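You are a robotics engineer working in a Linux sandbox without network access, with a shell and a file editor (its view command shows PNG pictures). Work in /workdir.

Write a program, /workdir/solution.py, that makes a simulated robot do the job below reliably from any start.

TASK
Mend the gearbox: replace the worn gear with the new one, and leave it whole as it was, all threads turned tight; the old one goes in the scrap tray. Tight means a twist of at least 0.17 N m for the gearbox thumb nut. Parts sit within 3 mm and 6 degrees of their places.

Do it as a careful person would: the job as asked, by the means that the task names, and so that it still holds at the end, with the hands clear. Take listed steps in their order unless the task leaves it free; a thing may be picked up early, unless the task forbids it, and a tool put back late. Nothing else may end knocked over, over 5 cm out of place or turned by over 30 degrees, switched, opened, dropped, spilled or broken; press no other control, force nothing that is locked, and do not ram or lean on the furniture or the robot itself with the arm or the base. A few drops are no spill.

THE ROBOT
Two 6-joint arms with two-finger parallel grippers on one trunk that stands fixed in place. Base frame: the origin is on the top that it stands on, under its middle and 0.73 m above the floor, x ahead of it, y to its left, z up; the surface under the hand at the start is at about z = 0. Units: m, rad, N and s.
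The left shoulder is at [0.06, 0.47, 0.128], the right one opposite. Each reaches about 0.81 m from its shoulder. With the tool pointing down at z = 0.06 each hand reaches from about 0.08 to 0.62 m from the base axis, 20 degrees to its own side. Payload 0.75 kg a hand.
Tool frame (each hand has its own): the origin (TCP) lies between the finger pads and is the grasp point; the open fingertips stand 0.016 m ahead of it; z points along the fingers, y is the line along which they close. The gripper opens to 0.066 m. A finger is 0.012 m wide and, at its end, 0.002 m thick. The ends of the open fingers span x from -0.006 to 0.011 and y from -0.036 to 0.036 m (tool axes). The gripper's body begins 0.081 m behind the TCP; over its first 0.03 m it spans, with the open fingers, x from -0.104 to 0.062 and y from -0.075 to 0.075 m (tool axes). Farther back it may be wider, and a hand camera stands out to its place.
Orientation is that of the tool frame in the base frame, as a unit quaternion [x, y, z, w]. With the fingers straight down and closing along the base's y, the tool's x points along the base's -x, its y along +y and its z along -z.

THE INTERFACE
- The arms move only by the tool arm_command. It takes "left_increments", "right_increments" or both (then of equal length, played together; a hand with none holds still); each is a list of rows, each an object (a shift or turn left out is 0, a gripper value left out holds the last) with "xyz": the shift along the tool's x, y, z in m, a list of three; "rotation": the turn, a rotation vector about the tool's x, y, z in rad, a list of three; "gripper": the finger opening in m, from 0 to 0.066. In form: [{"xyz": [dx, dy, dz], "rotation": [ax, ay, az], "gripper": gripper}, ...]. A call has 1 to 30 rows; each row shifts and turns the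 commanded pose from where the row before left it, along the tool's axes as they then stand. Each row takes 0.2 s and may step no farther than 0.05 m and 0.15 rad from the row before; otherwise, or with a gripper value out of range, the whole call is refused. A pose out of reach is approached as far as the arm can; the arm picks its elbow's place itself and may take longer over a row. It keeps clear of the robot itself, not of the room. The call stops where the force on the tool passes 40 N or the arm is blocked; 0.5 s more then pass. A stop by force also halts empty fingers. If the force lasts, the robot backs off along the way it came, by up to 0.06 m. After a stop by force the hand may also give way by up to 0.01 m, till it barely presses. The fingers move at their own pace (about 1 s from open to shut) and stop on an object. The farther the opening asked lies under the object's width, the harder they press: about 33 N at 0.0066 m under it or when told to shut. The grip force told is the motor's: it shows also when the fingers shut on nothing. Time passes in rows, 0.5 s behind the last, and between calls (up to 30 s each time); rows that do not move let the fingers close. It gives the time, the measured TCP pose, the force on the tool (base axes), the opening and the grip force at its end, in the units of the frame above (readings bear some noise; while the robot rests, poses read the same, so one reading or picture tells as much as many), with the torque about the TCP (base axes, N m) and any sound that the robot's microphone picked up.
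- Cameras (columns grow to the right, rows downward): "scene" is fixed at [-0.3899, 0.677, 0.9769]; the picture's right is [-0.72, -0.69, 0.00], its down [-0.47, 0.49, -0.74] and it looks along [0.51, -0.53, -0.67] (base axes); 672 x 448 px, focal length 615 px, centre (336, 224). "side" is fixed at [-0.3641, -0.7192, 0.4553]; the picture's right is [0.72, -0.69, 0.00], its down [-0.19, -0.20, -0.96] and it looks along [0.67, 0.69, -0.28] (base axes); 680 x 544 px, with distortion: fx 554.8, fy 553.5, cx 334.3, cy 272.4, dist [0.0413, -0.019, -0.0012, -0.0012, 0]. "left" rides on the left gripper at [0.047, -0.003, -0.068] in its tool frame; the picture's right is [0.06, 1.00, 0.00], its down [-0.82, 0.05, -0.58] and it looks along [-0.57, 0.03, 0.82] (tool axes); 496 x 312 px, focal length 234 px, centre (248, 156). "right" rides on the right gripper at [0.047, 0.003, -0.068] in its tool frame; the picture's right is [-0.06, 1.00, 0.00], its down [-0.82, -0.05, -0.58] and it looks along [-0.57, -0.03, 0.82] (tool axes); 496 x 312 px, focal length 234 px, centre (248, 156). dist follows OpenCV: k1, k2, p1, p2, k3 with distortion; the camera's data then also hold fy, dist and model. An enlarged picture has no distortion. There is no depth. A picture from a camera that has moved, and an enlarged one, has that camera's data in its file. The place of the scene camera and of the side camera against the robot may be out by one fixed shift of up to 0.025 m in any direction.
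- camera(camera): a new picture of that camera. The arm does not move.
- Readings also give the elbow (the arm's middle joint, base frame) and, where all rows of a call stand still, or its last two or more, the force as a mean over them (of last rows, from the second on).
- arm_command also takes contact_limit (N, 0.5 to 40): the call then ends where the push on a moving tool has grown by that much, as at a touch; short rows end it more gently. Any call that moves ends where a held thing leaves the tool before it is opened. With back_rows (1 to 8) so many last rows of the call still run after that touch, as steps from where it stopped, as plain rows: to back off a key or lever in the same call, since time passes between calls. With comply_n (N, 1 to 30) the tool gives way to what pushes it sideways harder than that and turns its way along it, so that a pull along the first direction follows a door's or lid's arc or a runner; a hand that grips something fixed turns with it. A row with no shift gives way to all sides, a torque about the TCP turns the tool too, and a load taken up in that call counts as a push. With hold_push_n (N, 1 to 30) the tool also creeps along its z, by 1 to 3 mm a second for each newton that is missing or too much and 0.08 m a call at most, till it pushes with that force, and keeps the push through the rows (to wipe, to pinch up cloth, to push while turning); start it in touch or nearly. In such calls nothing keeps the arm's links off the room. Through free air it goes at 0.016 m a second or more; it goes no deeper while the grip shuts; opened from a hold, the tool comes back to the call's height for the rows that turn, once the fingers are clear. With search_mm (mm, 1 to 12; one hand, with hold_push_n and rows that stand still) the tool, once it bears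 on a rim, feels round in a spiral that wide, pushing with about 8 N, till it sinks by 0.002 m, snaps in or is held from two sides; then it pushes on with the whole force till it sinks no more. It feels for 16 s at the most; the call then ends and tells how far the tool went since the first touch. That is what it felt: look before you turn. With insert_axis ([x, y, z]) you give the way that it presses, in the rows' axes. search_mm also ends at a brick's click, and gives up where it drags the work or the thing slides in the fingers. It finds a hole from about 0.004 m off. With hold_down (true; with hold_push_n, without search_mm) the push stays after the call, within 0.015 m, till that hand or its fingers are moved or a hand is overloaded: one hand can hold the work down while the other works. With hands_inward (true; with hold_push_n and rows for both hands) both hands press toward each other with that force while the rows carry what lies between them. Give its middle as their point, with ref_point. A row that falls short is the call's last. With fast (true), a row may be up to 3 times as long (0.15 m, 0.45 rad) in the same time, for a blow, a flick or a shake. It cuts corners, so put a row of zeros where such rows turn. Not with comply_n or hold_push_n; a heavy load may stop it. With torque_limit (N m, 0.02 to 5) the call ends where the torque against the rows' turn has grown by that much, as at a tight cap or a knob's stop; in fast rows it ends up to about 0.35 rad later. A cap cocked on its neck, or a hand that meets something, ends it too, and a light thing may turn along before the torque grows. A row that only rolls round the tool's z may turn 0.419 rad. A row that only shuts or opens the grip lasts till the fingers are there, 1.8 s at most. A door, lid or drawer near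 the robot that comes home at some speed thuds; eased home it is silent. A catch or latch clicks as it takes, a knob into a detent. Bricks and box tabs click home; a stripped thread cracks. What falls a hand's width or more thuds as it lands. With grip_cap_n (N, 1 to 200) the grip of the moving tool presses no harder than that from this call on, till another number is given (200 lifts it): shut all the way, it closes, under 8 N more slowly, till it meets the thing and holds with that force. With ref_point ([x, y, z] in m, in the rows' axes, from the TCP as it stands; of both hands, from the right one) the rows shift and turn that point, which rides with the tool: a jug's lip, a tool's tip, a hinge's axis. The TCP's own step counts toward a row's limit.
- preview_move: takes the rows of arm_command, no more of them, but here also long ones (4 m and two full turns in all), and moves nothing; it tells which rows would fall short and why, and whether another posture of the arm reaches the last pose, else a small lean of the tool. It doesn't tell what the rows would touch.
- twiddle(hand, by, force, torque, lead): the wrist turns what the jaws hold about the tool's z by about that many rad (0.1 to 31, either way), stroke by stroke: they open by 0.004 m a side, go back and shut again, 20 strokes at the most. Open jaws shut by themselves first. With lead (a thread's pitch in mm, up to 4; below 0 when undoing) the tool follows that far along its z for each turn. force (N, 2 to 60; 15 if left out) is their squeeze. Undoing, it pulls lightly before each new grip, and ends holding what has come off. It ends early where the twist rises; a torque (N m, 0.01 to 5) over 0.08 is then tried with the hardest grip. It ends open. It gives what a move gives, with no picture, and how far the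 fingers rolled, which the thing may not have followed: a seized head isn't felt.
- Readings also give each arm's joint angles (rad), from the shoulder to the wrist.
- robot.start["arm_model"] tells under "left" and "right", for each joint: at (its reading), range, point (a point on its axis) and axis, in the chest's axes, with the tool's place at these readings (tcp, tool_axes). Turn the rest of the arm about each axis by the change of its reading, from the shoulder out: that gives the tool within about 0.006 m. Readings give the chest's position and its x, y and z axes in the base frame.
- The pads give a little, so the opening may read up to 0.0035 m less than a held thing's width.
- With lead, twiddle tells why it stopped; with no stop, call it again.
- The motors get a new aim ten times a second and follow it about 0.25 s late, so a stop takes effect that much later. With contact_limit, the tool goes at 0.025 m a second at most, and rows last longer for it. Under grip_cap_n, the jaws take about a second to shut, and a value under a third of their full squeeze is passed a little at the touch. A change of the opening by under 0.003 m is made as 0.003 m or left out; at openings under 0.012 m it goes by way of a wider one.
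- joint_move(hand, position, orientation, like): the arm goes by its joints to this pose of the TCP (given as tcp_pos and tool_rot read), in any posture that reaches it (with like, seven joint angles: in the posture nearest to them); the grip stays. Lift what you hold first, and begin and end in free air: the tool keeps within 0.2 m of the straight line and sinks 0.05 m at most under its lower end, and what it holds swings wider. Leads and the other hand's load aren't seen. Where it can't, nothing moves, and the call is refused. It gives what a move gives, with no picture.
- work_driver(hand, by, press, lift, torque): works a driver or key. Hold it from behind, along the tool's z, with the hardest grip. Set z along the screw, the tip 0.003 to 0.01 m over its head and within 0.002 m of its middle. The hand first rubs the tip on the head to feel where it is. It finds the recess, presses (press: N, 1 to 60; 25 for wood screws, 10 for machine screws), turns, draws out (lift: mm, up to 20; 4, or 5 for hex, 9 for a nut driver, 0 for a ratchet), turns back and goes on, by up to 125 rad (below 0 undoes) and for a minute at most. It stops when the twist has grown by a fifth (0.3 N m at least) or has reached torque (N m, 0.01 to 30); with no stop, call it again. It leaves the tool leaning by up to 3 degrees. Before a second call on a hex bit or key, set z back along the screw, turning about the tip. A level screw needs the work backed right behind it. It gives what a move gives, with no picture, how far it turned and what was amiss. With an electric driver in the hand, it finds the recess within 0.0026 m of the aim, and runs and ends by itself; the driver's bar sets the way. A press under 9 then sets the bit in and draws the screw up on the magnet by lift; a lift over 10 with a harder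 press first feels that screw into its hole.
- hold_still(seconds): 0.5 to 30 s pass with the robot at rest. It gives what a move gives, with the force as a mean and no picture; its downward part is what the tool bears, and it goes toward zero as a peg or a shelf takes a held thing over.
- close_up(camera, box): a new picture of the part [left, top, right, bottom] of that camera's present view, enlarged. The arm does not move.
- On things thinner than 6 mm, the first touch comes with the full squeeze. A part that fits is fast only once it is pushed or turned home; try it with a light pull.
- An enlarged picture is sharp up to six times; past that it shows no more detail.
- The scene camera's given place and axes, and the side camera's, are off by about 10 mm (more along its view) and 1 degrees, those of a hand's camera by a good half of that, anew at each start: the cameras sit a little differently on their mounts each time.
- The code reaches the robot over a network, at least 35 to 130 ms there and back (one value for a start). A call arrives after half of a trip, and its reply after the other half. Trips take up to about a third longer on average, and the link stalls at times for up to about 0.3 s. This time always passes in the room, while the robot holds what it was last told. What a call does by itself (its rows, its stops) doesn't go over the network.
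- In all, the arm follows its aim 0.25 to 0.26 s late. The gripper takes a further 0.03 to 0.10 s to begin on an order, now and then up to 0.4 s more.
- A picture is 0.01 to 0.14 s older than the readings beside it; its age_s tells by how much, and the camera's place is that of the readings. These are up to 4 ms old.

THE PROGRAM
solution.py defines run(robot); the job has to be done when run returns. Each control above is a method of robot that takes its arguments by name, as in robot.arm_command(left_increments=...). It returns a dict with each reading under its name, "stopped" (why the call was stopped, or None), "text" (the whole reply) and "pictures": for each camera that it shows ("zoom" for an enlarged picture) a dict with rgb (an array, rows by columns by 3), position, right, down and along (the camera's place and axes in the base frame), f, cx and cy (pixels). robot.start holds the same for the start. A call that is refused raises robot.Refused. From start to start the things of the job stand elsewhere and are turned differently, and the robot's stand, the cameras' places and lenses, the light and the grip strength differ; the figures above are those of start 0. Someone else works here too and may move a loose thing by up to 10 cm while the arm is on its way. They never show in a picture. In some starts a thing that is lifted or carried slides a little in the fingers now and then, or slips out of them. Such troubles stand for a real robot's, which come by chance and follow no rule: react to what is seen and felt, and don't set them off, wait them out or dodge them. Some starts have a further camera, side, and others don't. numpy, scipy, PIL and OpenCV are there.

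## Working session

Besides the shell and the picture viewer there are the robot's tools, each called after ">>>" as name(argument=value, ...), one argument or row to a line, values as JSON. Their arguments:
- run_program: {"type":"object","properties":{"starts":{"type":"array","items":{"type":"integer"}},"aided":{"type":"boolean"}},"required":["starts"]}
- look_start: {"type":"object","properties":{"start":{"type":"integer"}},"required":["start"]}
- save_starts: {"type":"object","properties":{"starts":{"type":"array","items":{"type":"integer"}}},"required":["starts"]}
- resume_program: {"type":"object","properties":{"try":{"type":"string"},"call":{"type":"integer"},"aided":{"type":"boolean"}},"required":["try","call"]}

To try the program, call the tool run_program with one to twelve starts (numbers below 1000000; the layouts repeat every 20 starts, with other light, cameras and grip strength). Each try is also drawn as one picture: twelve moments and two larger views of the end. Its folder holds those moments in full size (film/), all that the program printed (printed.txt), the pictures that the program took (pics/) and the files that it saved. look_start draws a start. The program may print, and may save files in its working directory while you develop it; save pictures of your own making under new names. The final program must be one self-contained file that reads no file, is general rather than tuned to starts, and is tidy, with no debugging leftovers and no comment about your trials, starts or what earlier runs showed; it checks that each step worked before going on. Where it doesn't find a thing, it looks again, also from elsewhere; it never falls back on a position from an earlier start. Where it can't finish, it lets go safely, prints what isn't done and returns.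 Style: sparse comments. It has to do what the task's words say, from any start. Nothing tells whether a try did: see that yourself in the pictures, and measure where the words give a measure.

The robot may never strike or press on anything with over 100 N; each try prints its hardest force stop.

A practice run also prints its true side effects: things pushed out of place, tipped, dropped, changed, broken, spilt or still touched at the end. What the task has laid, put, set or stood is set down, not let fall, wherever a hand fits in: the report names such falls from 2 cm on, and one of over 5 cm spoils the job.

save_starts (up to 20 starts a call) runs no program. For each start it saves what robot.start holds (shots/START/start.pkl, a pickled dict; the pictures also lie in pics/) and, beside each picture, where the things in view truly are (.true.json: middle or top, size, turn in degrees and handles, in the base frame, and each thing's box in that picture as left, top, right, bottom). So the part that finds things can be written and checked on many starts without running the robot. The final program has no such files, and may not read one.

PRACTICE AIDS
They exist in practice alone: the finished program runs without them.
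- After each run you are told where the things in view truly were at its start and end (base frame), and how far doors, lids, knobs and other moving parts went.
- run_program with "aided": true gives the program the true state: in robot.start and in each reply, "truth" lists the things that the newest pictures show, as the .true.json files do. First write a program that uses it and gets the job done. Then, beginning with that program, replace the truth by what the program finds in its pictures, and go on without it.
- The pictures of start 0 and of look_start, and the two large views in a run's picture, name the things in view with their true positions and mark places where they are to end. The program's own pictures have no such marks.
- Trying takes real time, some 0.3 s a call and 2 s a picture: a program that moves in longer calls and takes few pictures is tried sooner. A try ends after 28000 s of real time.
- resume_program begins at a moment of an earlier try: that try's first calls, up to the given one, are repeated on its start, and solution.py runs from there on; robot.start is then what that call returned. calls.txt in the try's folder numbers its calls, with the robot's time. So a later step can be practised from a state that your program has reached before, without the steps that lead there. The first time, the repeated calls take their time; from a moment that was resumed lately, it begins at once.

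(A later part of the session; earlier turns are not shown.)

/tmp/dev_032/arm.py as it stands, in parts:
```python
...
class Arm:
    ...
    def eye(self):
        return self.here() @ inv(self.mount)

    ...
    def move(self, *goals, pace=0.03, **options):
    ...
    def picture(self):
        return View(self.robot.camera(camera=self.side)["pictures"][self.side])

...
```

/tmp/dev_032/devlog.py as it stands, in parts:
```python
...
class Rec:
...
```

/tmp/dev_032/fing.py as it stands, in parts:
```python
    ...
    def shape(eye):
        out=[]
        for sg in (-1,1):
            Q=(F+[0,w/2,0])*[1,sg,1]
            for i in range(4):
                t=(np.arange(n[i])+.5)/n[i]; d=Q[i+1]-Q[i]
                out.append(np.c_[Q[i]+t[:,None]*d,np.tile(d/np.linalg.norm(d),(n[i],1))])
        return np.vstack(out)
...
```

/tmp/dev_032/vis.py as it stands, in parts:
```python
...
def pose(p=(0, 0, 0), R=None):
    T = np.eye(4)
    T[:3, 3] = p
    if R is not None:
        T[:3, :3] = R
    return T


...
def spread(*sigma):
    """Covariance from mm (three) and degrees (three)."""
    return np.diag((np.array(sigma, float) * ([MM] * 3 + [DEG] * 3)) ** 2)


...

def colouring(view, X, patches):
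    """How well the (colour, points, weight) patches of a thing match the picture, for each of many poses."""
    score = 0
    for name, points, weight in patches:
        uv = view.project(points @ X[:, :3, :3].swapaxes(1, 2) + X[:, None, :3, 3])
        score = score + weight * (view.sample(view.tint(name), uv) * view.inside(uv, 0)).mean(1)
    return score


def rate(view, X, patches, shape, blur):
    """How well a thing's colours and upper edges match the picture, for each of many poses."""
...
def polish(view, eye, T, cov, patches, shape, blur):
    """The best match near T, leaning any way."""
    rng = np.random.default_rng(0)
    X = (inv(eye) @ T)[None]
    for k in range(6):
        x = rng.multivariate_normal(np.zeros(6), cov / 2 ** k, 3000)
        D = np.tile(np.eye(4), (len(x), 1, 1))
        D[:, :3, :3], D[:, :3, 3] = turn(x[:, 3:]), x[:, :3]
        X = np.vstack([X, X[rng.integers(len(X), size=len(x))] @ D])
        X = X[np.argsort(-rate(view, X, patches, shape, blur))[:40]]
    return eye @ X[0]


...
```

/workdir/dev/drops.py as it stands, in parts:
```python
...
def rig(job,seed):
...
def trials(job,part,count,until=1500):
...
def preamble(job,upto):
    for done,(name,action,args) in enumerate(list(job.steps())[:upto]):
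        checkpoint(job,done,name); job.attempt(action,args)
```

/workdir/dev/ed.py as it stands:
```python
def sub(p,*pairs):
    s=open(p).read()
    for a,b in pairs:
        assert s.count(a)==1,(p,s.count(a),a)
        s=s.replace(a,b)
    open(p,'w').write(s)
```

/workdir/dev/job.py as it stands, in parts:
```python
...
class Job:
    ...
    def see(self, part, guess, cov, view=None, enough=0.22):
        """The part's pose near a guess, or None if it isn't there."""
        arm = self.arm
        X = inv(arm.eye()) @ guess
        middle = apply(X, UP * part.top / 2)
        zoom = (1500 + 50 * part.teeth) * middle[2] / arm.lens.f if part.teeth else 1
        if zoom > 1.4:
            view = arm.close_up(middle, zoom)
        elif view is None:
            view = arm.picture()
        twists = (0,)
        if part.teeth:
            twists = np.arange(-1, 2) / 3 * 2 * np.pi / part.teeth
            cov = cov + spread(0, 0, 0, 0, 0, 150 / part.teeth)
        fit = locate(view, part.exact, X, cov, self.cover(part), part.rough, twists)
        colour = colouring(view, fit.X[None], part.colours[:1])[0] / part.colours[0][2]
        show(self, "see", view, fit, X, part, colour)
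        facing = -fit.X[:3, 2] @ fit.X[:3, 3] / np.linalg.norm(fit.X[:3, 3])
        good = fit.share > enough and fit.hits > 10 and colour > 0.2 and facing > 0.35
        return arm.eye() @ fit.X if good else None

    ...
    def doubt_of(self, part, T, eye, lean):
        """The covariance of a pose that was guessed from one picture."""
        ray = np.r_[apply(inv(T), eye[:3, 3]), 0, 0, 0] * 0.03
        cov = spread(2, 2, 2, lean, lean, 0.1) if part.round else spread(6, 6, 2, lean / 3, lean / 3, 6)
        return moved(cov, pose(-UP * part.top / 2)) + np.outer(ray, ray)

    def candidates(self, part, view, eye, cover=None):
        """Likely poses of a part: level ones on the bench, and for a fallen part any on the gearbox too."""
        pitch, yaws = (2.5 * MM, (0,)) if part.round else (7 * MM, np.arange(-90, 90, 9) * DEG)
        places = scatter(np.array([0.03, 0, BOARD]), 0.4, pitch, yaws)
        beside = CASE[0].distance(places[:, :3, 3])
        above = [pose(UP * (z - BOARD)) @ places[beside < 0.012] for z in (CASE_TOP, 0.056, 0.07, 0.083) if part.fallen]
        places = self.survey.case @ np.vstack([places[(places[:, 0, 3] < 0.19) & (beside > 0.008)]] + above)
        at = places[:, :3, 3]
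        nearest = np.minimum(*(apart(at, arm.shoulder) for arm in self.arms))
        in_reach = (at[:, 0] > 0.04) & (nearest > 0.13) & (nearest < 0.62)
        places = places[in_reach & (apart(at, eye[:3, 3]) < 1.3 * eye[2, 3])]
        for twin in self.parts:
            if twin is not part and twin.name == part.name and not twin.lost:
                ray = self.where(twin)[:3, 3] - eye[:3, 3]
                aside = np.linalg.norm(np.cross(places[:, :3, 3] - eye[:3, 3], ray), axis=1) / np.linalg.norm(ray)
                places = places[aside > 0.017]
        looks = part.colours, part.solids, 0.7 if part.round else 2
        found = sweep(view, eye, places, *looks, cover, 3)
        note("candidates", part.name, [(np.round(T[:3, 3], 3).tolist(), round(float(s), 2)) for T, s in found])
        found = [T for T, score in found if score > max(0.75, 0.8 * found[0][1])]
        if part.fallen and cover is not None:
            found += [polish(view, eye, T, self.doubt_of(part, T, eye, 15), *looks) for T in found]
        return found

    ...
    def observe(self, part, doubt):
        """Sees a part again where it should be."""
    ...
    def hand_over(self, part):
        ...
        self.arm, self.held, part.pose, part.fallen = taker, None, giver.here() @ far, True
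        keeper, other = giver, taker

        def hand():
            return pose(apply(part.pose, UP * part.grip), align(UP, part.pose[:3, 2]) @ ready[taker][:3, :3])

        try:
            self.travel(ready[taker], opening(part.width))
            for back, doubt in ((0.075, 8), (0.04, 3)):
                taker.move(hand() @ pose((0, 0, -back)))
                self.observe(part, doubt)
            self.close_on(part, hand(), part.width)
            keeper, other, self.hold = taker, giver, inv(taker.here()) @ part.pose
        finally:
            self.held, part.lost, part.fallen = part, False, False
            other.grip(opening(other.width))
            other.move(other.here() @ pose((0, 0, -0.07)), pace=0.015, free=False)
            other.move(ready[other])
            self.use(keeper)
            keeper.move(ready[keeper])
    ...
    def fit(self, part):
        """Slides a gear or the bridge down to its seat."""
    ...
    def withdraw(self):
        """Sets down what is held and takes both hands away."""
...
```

```bash
cd /workdir; grep -v -E "settle" runs/033_start189/log.txt | cut -c1-230; python3 - <<'E'
import cv2,numpy as np,glob
f=sorted(glob.glob('runs/033_start189/seen/*middle.jpg'))[-1]; a=cv2.imread(f)
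F=sorted(glob.glob('runs/033_start189/film/*')); print(F)
b=[cv2.resize(cv2.imread(x),a.shape[1::-1]) for x in F[6:9]]
cv2.imwrite('/tmp/v.png',np.vstack([np.hstack([a,b[0]]),np.hstack(b[1:])]))
E
```

```text
    went 275.2 13 [ 281.8 -232.7  222.3    5.1   29.1 -282.8] short [-2.6 -2.5  3.3  0.6  0.4  2.5] rest [ -0.3 -12.3   2.4   3.3  -3.9  -3.4] play [ 2.8 17.9  8.7  4.1  4.6  2.2]
 look 151 r 275.2 0.60 181 surprise [ 0.2 -0.6  0.4 -0.1  0.1  0.2] at [ -0.6   1.3 123.1] G [223.8 -64.3   0.4] m [0.9 0.1 0.2 0.2]
    went 277.7 7 [  -1.6   33.4   66.9   -1.3 -100.    -6.2] short [-1.   7.5 -5.3  2.5 -0.2  0.1] rest [ -2.6 -14.6   5.3   3.8  -3.6  -1.3] play [ 2.7 17.8  8.7  4.1  4.6  2.2]
 look 153 r 277.7 0.59 174 surprise [ 0.1 -0.3  0.6  0.2  0.  -0.3] at [-0.4 -1.2 86. ] G [223.8 -64.1   0.4] m [0.9 0.1 0.2 0.2]
    went 279.5 3 [0. 0. 0. 0. 0. 0.] short [ 0.4 10.1 -0.7  0.   0.5 -2.6] rest [ -3.4 -11.    2.1   5.5  -3.7  -1.2] play [ 2.8 17.9  8.7  3.9  4.6  2.2]
    went 280.6 3 [0. 0. 0. 0. 0. 0.] short [ 0.4  2.5  0.1 -1.  -3.  -1. ] rest [-3.4 -5.7  2.1  5.5 -3.4 -1.2] play [ 2.8 17.9  8.7  3.9  4.6  2.2]
    went 281.8 3 [0. 0. 0. 0. 0. 0.] short [ 0.2  2.7 -1.7  0.9 -0.1 -1.2] rest [-3.4 -4.4  2.1  5.1 -3.4 -1.2] play [ 2.8 17.9  8.7  3.8  4.6  2.2]
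GRIP middle gear 282.9 0.0145 [ 1.  -0.1 -0.8 -1.4  3.5 -1.1]
    went 285.3 9 [ -0.  -38.5 -71.6   1.6 109.8   6. ] short [ 0.2 -6.8 -1.9 -3.5 -1.1 -4.9] rest [-3.4 -3.1  2.1  5.1 -3.5 -2. ] play [ 2.8 18.   8.7  3.8  4.6  2.2]
    went 288.1 11 [ -70.8 -303.2  -50.1   -3.8  335.3   76. ] short [ -1.9   4.1 -15.5  -0.8   8.9   0.9] rest [-3.4 -3.1  2.1  5.1 -3.5 -2. ] play [ 2.8 18.   8.7  3.8  4.6  2.2]
    went 292.1 17 [-132.5   20.3  633.1 2165.1 -889.1 1856. ] short [ 5.3  1.5  2.6  7.9 -0.5  8.2] rest [ -4.8   0.4 -10.1   4.4   4.3  -1.3] play [ 2.8 17.9  9.3  3.9  4.7  2.2]
    went 297.6 14 [ 847.7  226.4 -394.4  -24.2  168.5   16.4] short [-11.4  -8.9   5.6  15.7  -5.  -12.5] rest [ 7.6 10.2 -8.  -9.5  0.7  2.9] play [ 3.  19.6  9.2  2.   4.8  2. ]
    went 301.5 17 [ -355.7  -252.8   962.3  2017.2  -660.8 -1802.1] short [-0.5 -1.3 -0.3 -4.6 17.1  4.1] rest [-2.8  2.5 -2.9  3.5 -3.6 -7.5] play [ 2.8 19.5  9.2  2.   4.7  2.1]
 see  164_middle l 301.5 0.08 21 col 0.45 moved [ 2.1  0.3  0.2 -3.7  3.6 -0.3] at [221.4   5.9 274.1] tilt 93.6 [([0.238, 0.017, 0.28], 91)]
    went 305.4 8 [-248.9 -135.6  108.8 -184.9  187.9  111.8] short [-5.7 18.6 -4.2 -4.9  2.6  1.6] rest [-3.3  1.5 -3.2 -0.6 11.2 -3.7] play [ 2.8 19.5  9.2  2.   4.8  2.1]
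    went 309.5 18 [  614.3   456.2 -1092.8 -1779.5   554.1  1630.6] short [ -1.1  -3.    2.2   6.8 -15.2  -6.3] rest [-3.3  1.5 -3.2 -0.6 11.2 -3.7] play [ 2.8 19.5  9.2  2.   4.8  2.1]
    went 315.1 14 [-849.3 -180.7  356.2   13.9 -177.1  -31. ] short [ 15.1  -1.2  -1.6 -16.6   0.6  17.3] rest [-4.3 -1.3 -1.2  5.6 -2.8 -9.5] play [ 2.8 19.5  9.2  2.   4.7  2. ]
    went 319.2 18 [  147.1    24.4  -658.7 -2101.2   980.4 -1776.4] short [ -1.3  -6.4   7.   -5.7  -5.1 -11.4] rest [-0.2  1.7 -7.7 11.7  3.8  6.2] play [ 3.  17.9  9.3  3.9  4.7  2.3]
['runs/033_start189/film/00_0s.png', 'runs/033_start189/film/01_18s.png', 'runs/033_start189/film/02_43s.png', 'runs/033_start189/film/03_64s.png', 'runs/033_start189/film/04_86s.png', 'runs/033_start189/film/05_106s.png', 'runs/033_start189/film/06_134s.png', 'runs/033_start189/film/07_161s.png', 'runs/033_start189/film/08_190s.png', 'runs/033_start189/film/09_229s.png', 'runs/033_start189/film/10_285s.png', 'runs/033_start189/film/11_319s.png']
```

View /tmp/v.png

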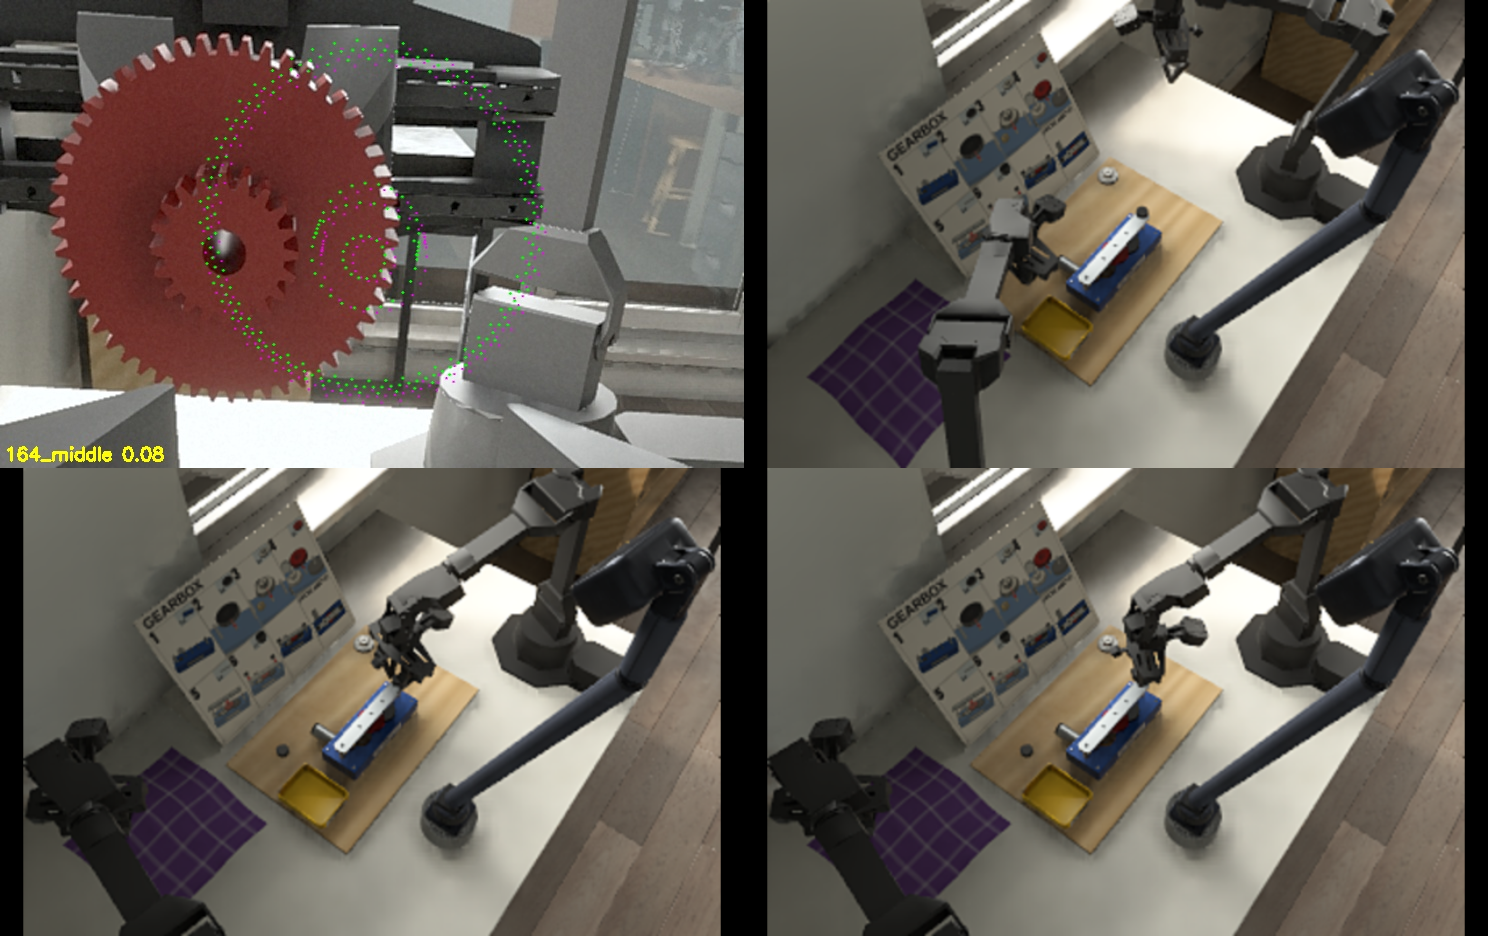

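```bash
cd /workdir; python3 - <<'E'
import sys; sys.path.insert(0,'dev')
from ed import sub
sub('dev/job.py',
('''            for back, doubt in ((0.075, 8), (0.04, 3)):
                taker.move(hand() @ pose((0, 0, -back)))
                self.observe(part, doubt)
''','''            for back in (0.085, 0.045):
                taker.move(hand() @ pose((0, 0, -back)))
                doubt = spread(16, 16, 16, 3, 3, .1)
                part.pose = polish(taker.picture(), taker.eye(), part.pose, doubt, part.colours, part.solids, 0.7)
                self.observe(part, 3)
'''))
E
```

```text
(no output)
```

>>> resume_program(
  try="031_start189",
  call=149,
  aided=true,
)

```text
start 189: the program ran to its end; ended at 389 s after 69 calls; force stops 0; side effects: none; picture: runs/034_start189/film.png
truly, at the start (base frame, m): output gear middle [0.225, -0.101, 0.048], turned -90.0 degrees; new gear middle [0.375, -0.238, 0.019], turned -29.0 degrees; middle gear middle [0.225, -0.065, 0.058], turned -90.0 degrees; bearing bridge middle [0.225, -0.065, 0.077], turned -90.0 degrees; gearbox thumb nut middle [0.225, 0.023, 0.089], turned -90.0 degrees; gearbox thumb nut middle [0.225, -0.153, 0.089], turned -90.0 degrees; worn gear middle [0.225, -0.029, 0.053], turned -90.0 degrees; scrap top [0.225, 0.113, 0.013], turned -90.0 degrees; scrap tray middle [0.225, 0.113, 0.02], turned -90.0 degrees; gearbox case middle [0.25, -0.065, 0.049], turned -90.0 degrees; gearbox board middle [0.26, -0.065, 0.005], turned -90.0 degrees; gearbox leaflet middle [0.534, -0.078, 0.133], turned -91.0 degrees; dust cloth middle [0.401, 0.324, 0.001], its own corners [[0.268, 0.46, 0.002], [0.264, 0.2, 0.001], [0.527, 0.193, 0.001], [0.53, 0.453, 0.002]],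 100% lying open
truly, at the end (base frame, m): output gear middle [0.225, -0.101, 0.048], turned -90.0 degrees; new gear middle [0.375, -0.238, 0.019], turned -29.0 degrees; middle gear middle [0.215, -0.222, 0.024], turned -102.0 degrees; bearing bridge middle [0.368, -0.065, 0.013], turned -90.0 degrees; gearbox thumb nut middle [0.335, 0.075, 0.018], turned -119.0 degrees; gearbox thumb nut middle [0.307, -0.204, 0.018], turned -68.0 degrees; worn gear middle [0.225, -0.029, 0.053], turned -90.0 degrees; scrap top [0.225, 0.113, 0.013], turned -90.0 degrees; dust cloth middle [0.401, 0.324, 0.001], its own corners [[0.268, 0.46, 0.002], [0.264, 0.2, 0.001], [0.527, 0.193, 0.001], [0.53, 0.453, 0.002]], 100% lying open; scrap tray middle [0.225, 0.113, 0.02], turned -90.0 degrees; gearbox leaflet middle [0.534, -0.078, 0.133], turned -91.0 degrees; gearbox case middle [0.25, -0.065, 0.049], turned -90.0 degrees; gearbox board middle [0.26, -0.065, 0.005], turned -90.0 degrees
```

```bash
cd /workdir; grep -v -E "went" runs/034_start189/log.txt | cut -c1-200 | tail -48; python3 - <<'E'
import cv2,numpy as np,glob
f=sorted(glob.glob('runs/034_start189/seen/*middle.jpg'))[:6]
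a=[cv2.resize(cv2.imread(x),(496,312)) for x in f]
P=sorted(glob.glob('runs/034_start189/pics/*scene.png'))[-3:]
a+=[cv2.resize(cv2.imread(x),(496,312)) for x in P]
cv2.imwrite('/tmp/v.png',np.vstack([np.hstack(a[i:i+3]) for i in (0,3,6)]))
E
```

```text
 look 151 r 275.2 0.60 182 surprise [-0.2 -0.6  0.5 -0.1  0.   0.2] at [ -0.5   1.3 122.4] G [223.8 -64.3   0.4] m [0.9 0.1 0.2 0.2]
 look 153 r 277.7 0.58 171 surprise [ 0.4 -0.4  0.3  0.2  0.1 -0.3] at [-0.4 -0.8 86.8] G [223.8 -64.1   0.3] m [0.9 0.1 0.2 0.2]
    settle right [-0.   1.  -8.8 -0.2  0.3 -0.1]
    settle right [-0.2  0.  -5.3 -0.1  0.2  0.2]
    settle right [-0.2 -0.3 -1.3  0.1 -0.1  0.1]
    settle right [ 0.1  0.9 -0.1  0.3 -0.   0.1]
    settle right [-0.3  0.1  0.3 -0.  -0.  -0. ]
GRIP middle gear 284.0 0.0145 [ 0.4 -0.3  0.3 -0.2 -0.5 -0.1]
 see  166_middle l 302.8 0.53 135 col 1.00 moved [  4.5   1.7 -11.4  -1.5   3.9  -0.3] at [245.9   9.  265.3] tilt 92.1 [([0.237, 0.017, 0.273], 86)]
 see  169_middle l 304.9 0.53 134 col 0.97 moved [ 2.5  0.2 -9.7 -1.7 -1.3 -0.2] at [243.5   8.3 265.6] tilt 92.2 [([0.237, 0.017, 0.273], 86)]
 see  172_middle l 308.3 0.56 116 col 0.90 moved [ 1.1  1.7 -0.1  0.1 -0.2  0.1] at [241.7   8.3 266.7] tilt 92.0 [([0.237, 0.017, 0.274], 86)]
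    settle left [-0.9 -6.4  2.5 -0.2 -0.1 -0. ]
    settle left [ 1.3 -1.  -1.   0.   0.2 -0.1]
    settle left [-0.3  0.9  1.7 -0.2 -0.5 -0.1]
    settle left [ 0.9 -0.6 -4.   0.3  0.1 -0.1]
    settle left [-0.2  0.4  1.9 -0.3 -0.3 -0.2]
    settle left [ 0.1 -0.6 -0.4 -0.1  0.  -0. ]
GRIP middle gear 315.4 0.0177 [ 0.9  0.3 -0.6  0.1 -2.3  0.4]
ONE 0.0177 [([0.224, 0.152, 0.25], 179, 96.0)]
 see  192_middle r 347.1 0.68 181 col 1.00 moved [-2.8 -0.3  6.1 -0.6 -0.8 -2.4] at [208.9  -7.5 263. ] tilt 88.3 [([0.22, -0.026, 0.273], 89)]
 see  195_middle r 349.4 0.67 169 col 1.00 moved [-3.1 -0.6  4.7  1.5 -2.  -0.5] at [207.8  -8.1 265.4] tilt 88.5 [([0.22, -0.026, 0.273], 89)]
 see  198_middle r 353.4 0.64 134 col 0.90 moved [ 1.2 -2.1 -0.2 -0.1  0.1  0. ] at [205.6  -8.2 266.4] tilt 88.6 [([0.22, -0.026, 0.273], 89)]
    settle right [-1.4  4.8  2.3  0.6 -0.7 -0.2]
    settle right [-0.8 -0.6 -0.5  0.2  0.2  0.3]
    settle right [ 0.1  0.8  0.7 -0.3 -0.1  0.3]
    settle right [-0.   0.5  1.3  0.1  0.2  0.5]
GRIP middle gear 358.5 0.0148 [-2.4 -0.8 -0.8 -2.4 -5.9  3. ]
TWO 0.0148 [([0.216, -0.149, 0.248], 1, 79.0)]
 see  211_middle r 379.4 0.49 82 col 0.69 moved [ 0.1 -0.8  0.3  0.2 -0.2 -0.2] at [ 215.6 -223.8   30.7] tilt 0.3 [([0.214, -0.223, 0.044], 1)]
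 see  213_middle r 381.6 0.52 87 col 0.65 moved [ 0.3  0.3 -0.2 -0.7  0.5 -0.4] at [ 214.9 -224.3   10.1] tilt 0.6 [([0.214, -0.223, 0.024], 0)]
LAY middle gear 381.6 [ 0.215 -0.224  0.009] short 1.4 [-2.4 -3.2  6.6]
 see  216_middle r 384.4 0.62 164 col 1.00 moved [-0.3 -1.1  0.3  0.2  0.1  0.3] at [ 216.  -223.9    9.8] tilt 0.4 [([0.215, -0.222, 0.024], 0)]
LAID [([0.215, -0.222, 0.024], 0, -102.0)]
```

View /tmp/v.png

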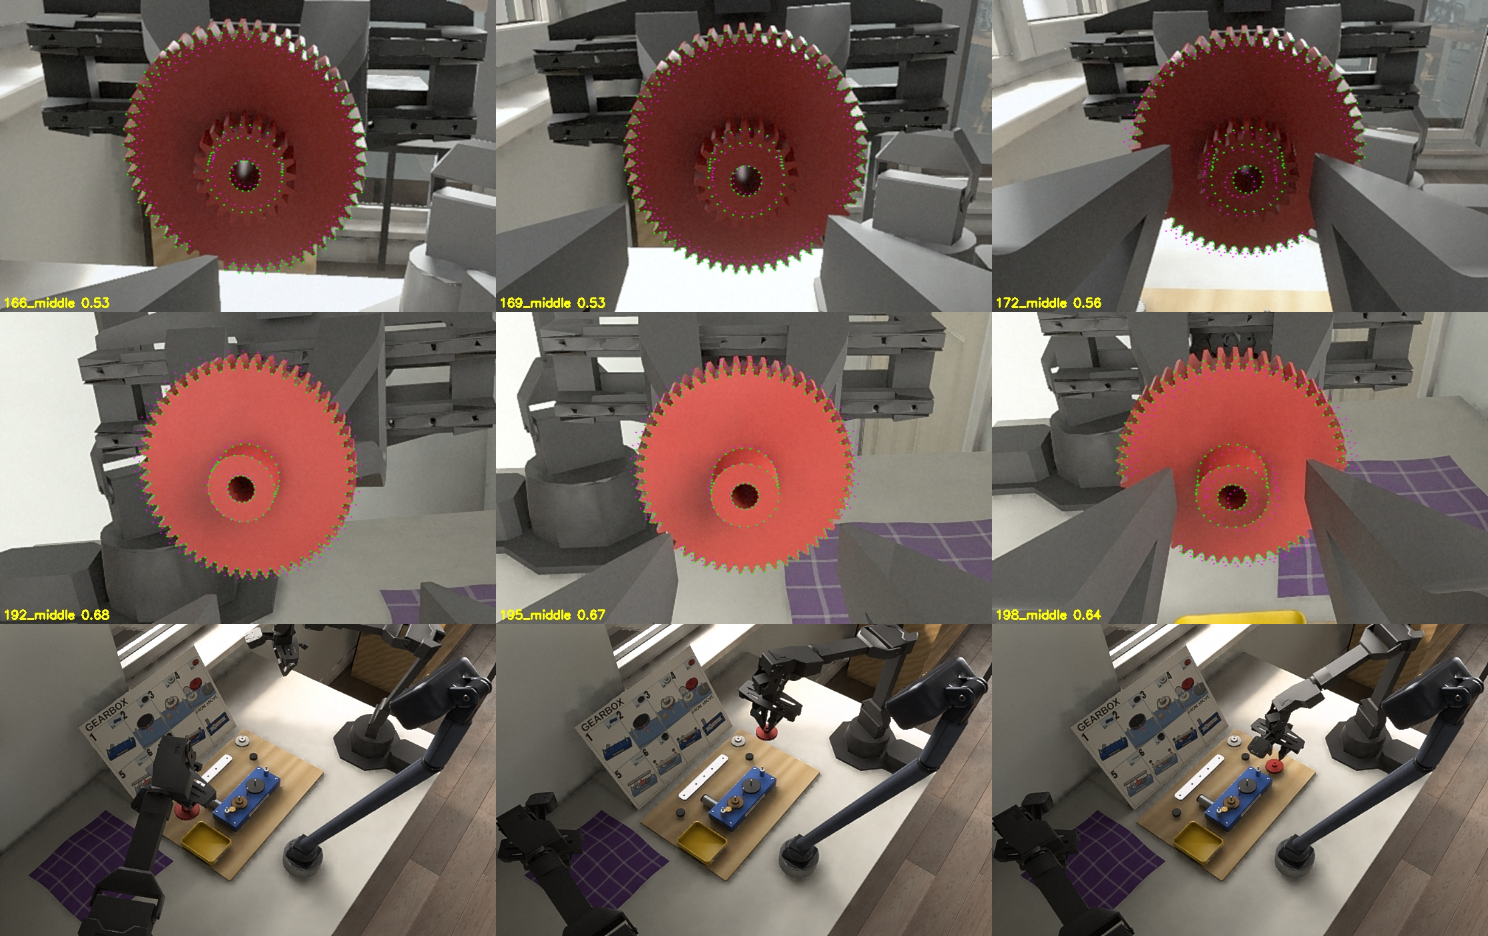

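```bash
cd /workdir; python3 - <<'E'
import sys; sys.path.insert(0,'dev')
from ed import sub
sub('dev/job.py',
('''            for back in (0.085, 0.045):
                taker.move(hand() @ pose((0, 0, -back)))
                doubt = spread(16, 16, 16, 3, 3, .1)
                part.pose = polish(taker.picture(), taker.eye(), part.pose, doubt, part.colours, part.solids, 0.7)
                self.observe(part, 3)
''','''            taker.move(hand() @ pose((0, 0, -0.085)))
            doubt = spread(16, 16, 8, 3, 3, .1)
            part.pose = polish(taker.picture(), taker.eye(), part.pose, doubt, part.colours, part.solids, 0.7)
            self.observe(part, 5)
            taker.move(hand() @ pose((0, 0, -0.04)))
            self.observe(part, 3)
'''),
('''            found += [polish(view, eye, T, self.doubt_of(part, T, eye, 15), *looks) for T in found]
''','''            lean, shift = (30, 6) if part is self.middle else (15, 0)
            found += [polish(view, eye, T, self.doubt_of(part, T, eye, lean) + spread(shift, shift, shift, 0, 0, 0), *looks)
                      for T in found]
'''))
sub('dev/vis.py',
('''        X = X[np.argsort(-rate(view, X, patches, shape, blur))[:40]]
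''','''        X = X[np.argsort((facing(X) < 0.3) - rate(view, X, patches, shape, blur))[:40]]
'''),
('''def colouring(view, X, patches):''','''def facing(X):
    """How squarely a thing's top faces the camera."""
    return -(X[..., :3, 2] * X[..., :3, 3]).sum(-1) / np.linalg.norm(X[..., :3, 3], axis=-1)


def colouring(view, X, patches):'''))
sub('dev/job.py',
('''        facing = -fit.X[:3, 2] @ fit.X[:3, 3] / np.linalg.norm(fit.X[:3, 3])
''',''),
('''colour > 0.2 and facing > 0.35''','''colour > 0.2 and facing(fit.X) > 0.35'''))
E
cat > solution.py <<'E'
import sys; sys.path.insert(0,'/workdir/dev')
from drops import *
def run(robot):
    job=Job(Rec(robot)); preamble(job,4)
    rig(job,int(robot.start['pictures']['scene']['rgb'].sum()))
    trials(job,job.middle,4,900)
    job.withdraw()
E
python3 dev/mock.py 1 5
```

```text
The gearbox is mended.
1 t 551 calls 226 pics 108 far 0.518 room (np.float64(0.0232), 190, array([ 0.275, -0.165,  0.022])) short [] l:thumb(110,120) r:thumb(50,-149) r:bridge(110,-79) r:middle(-29,-159) l:worn(0,178)
The gearbox is mended.
5 t 550 calls 224 pics 108 far 0.506 room (np.float64(0.0223), 449, array([ 0.255, -0.155,  0.025])) short [] l:thumb(110,140) r:thumb(80,-139) r:bridge(140,0) r:middle(0,-159) l:worn(0,178)
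```

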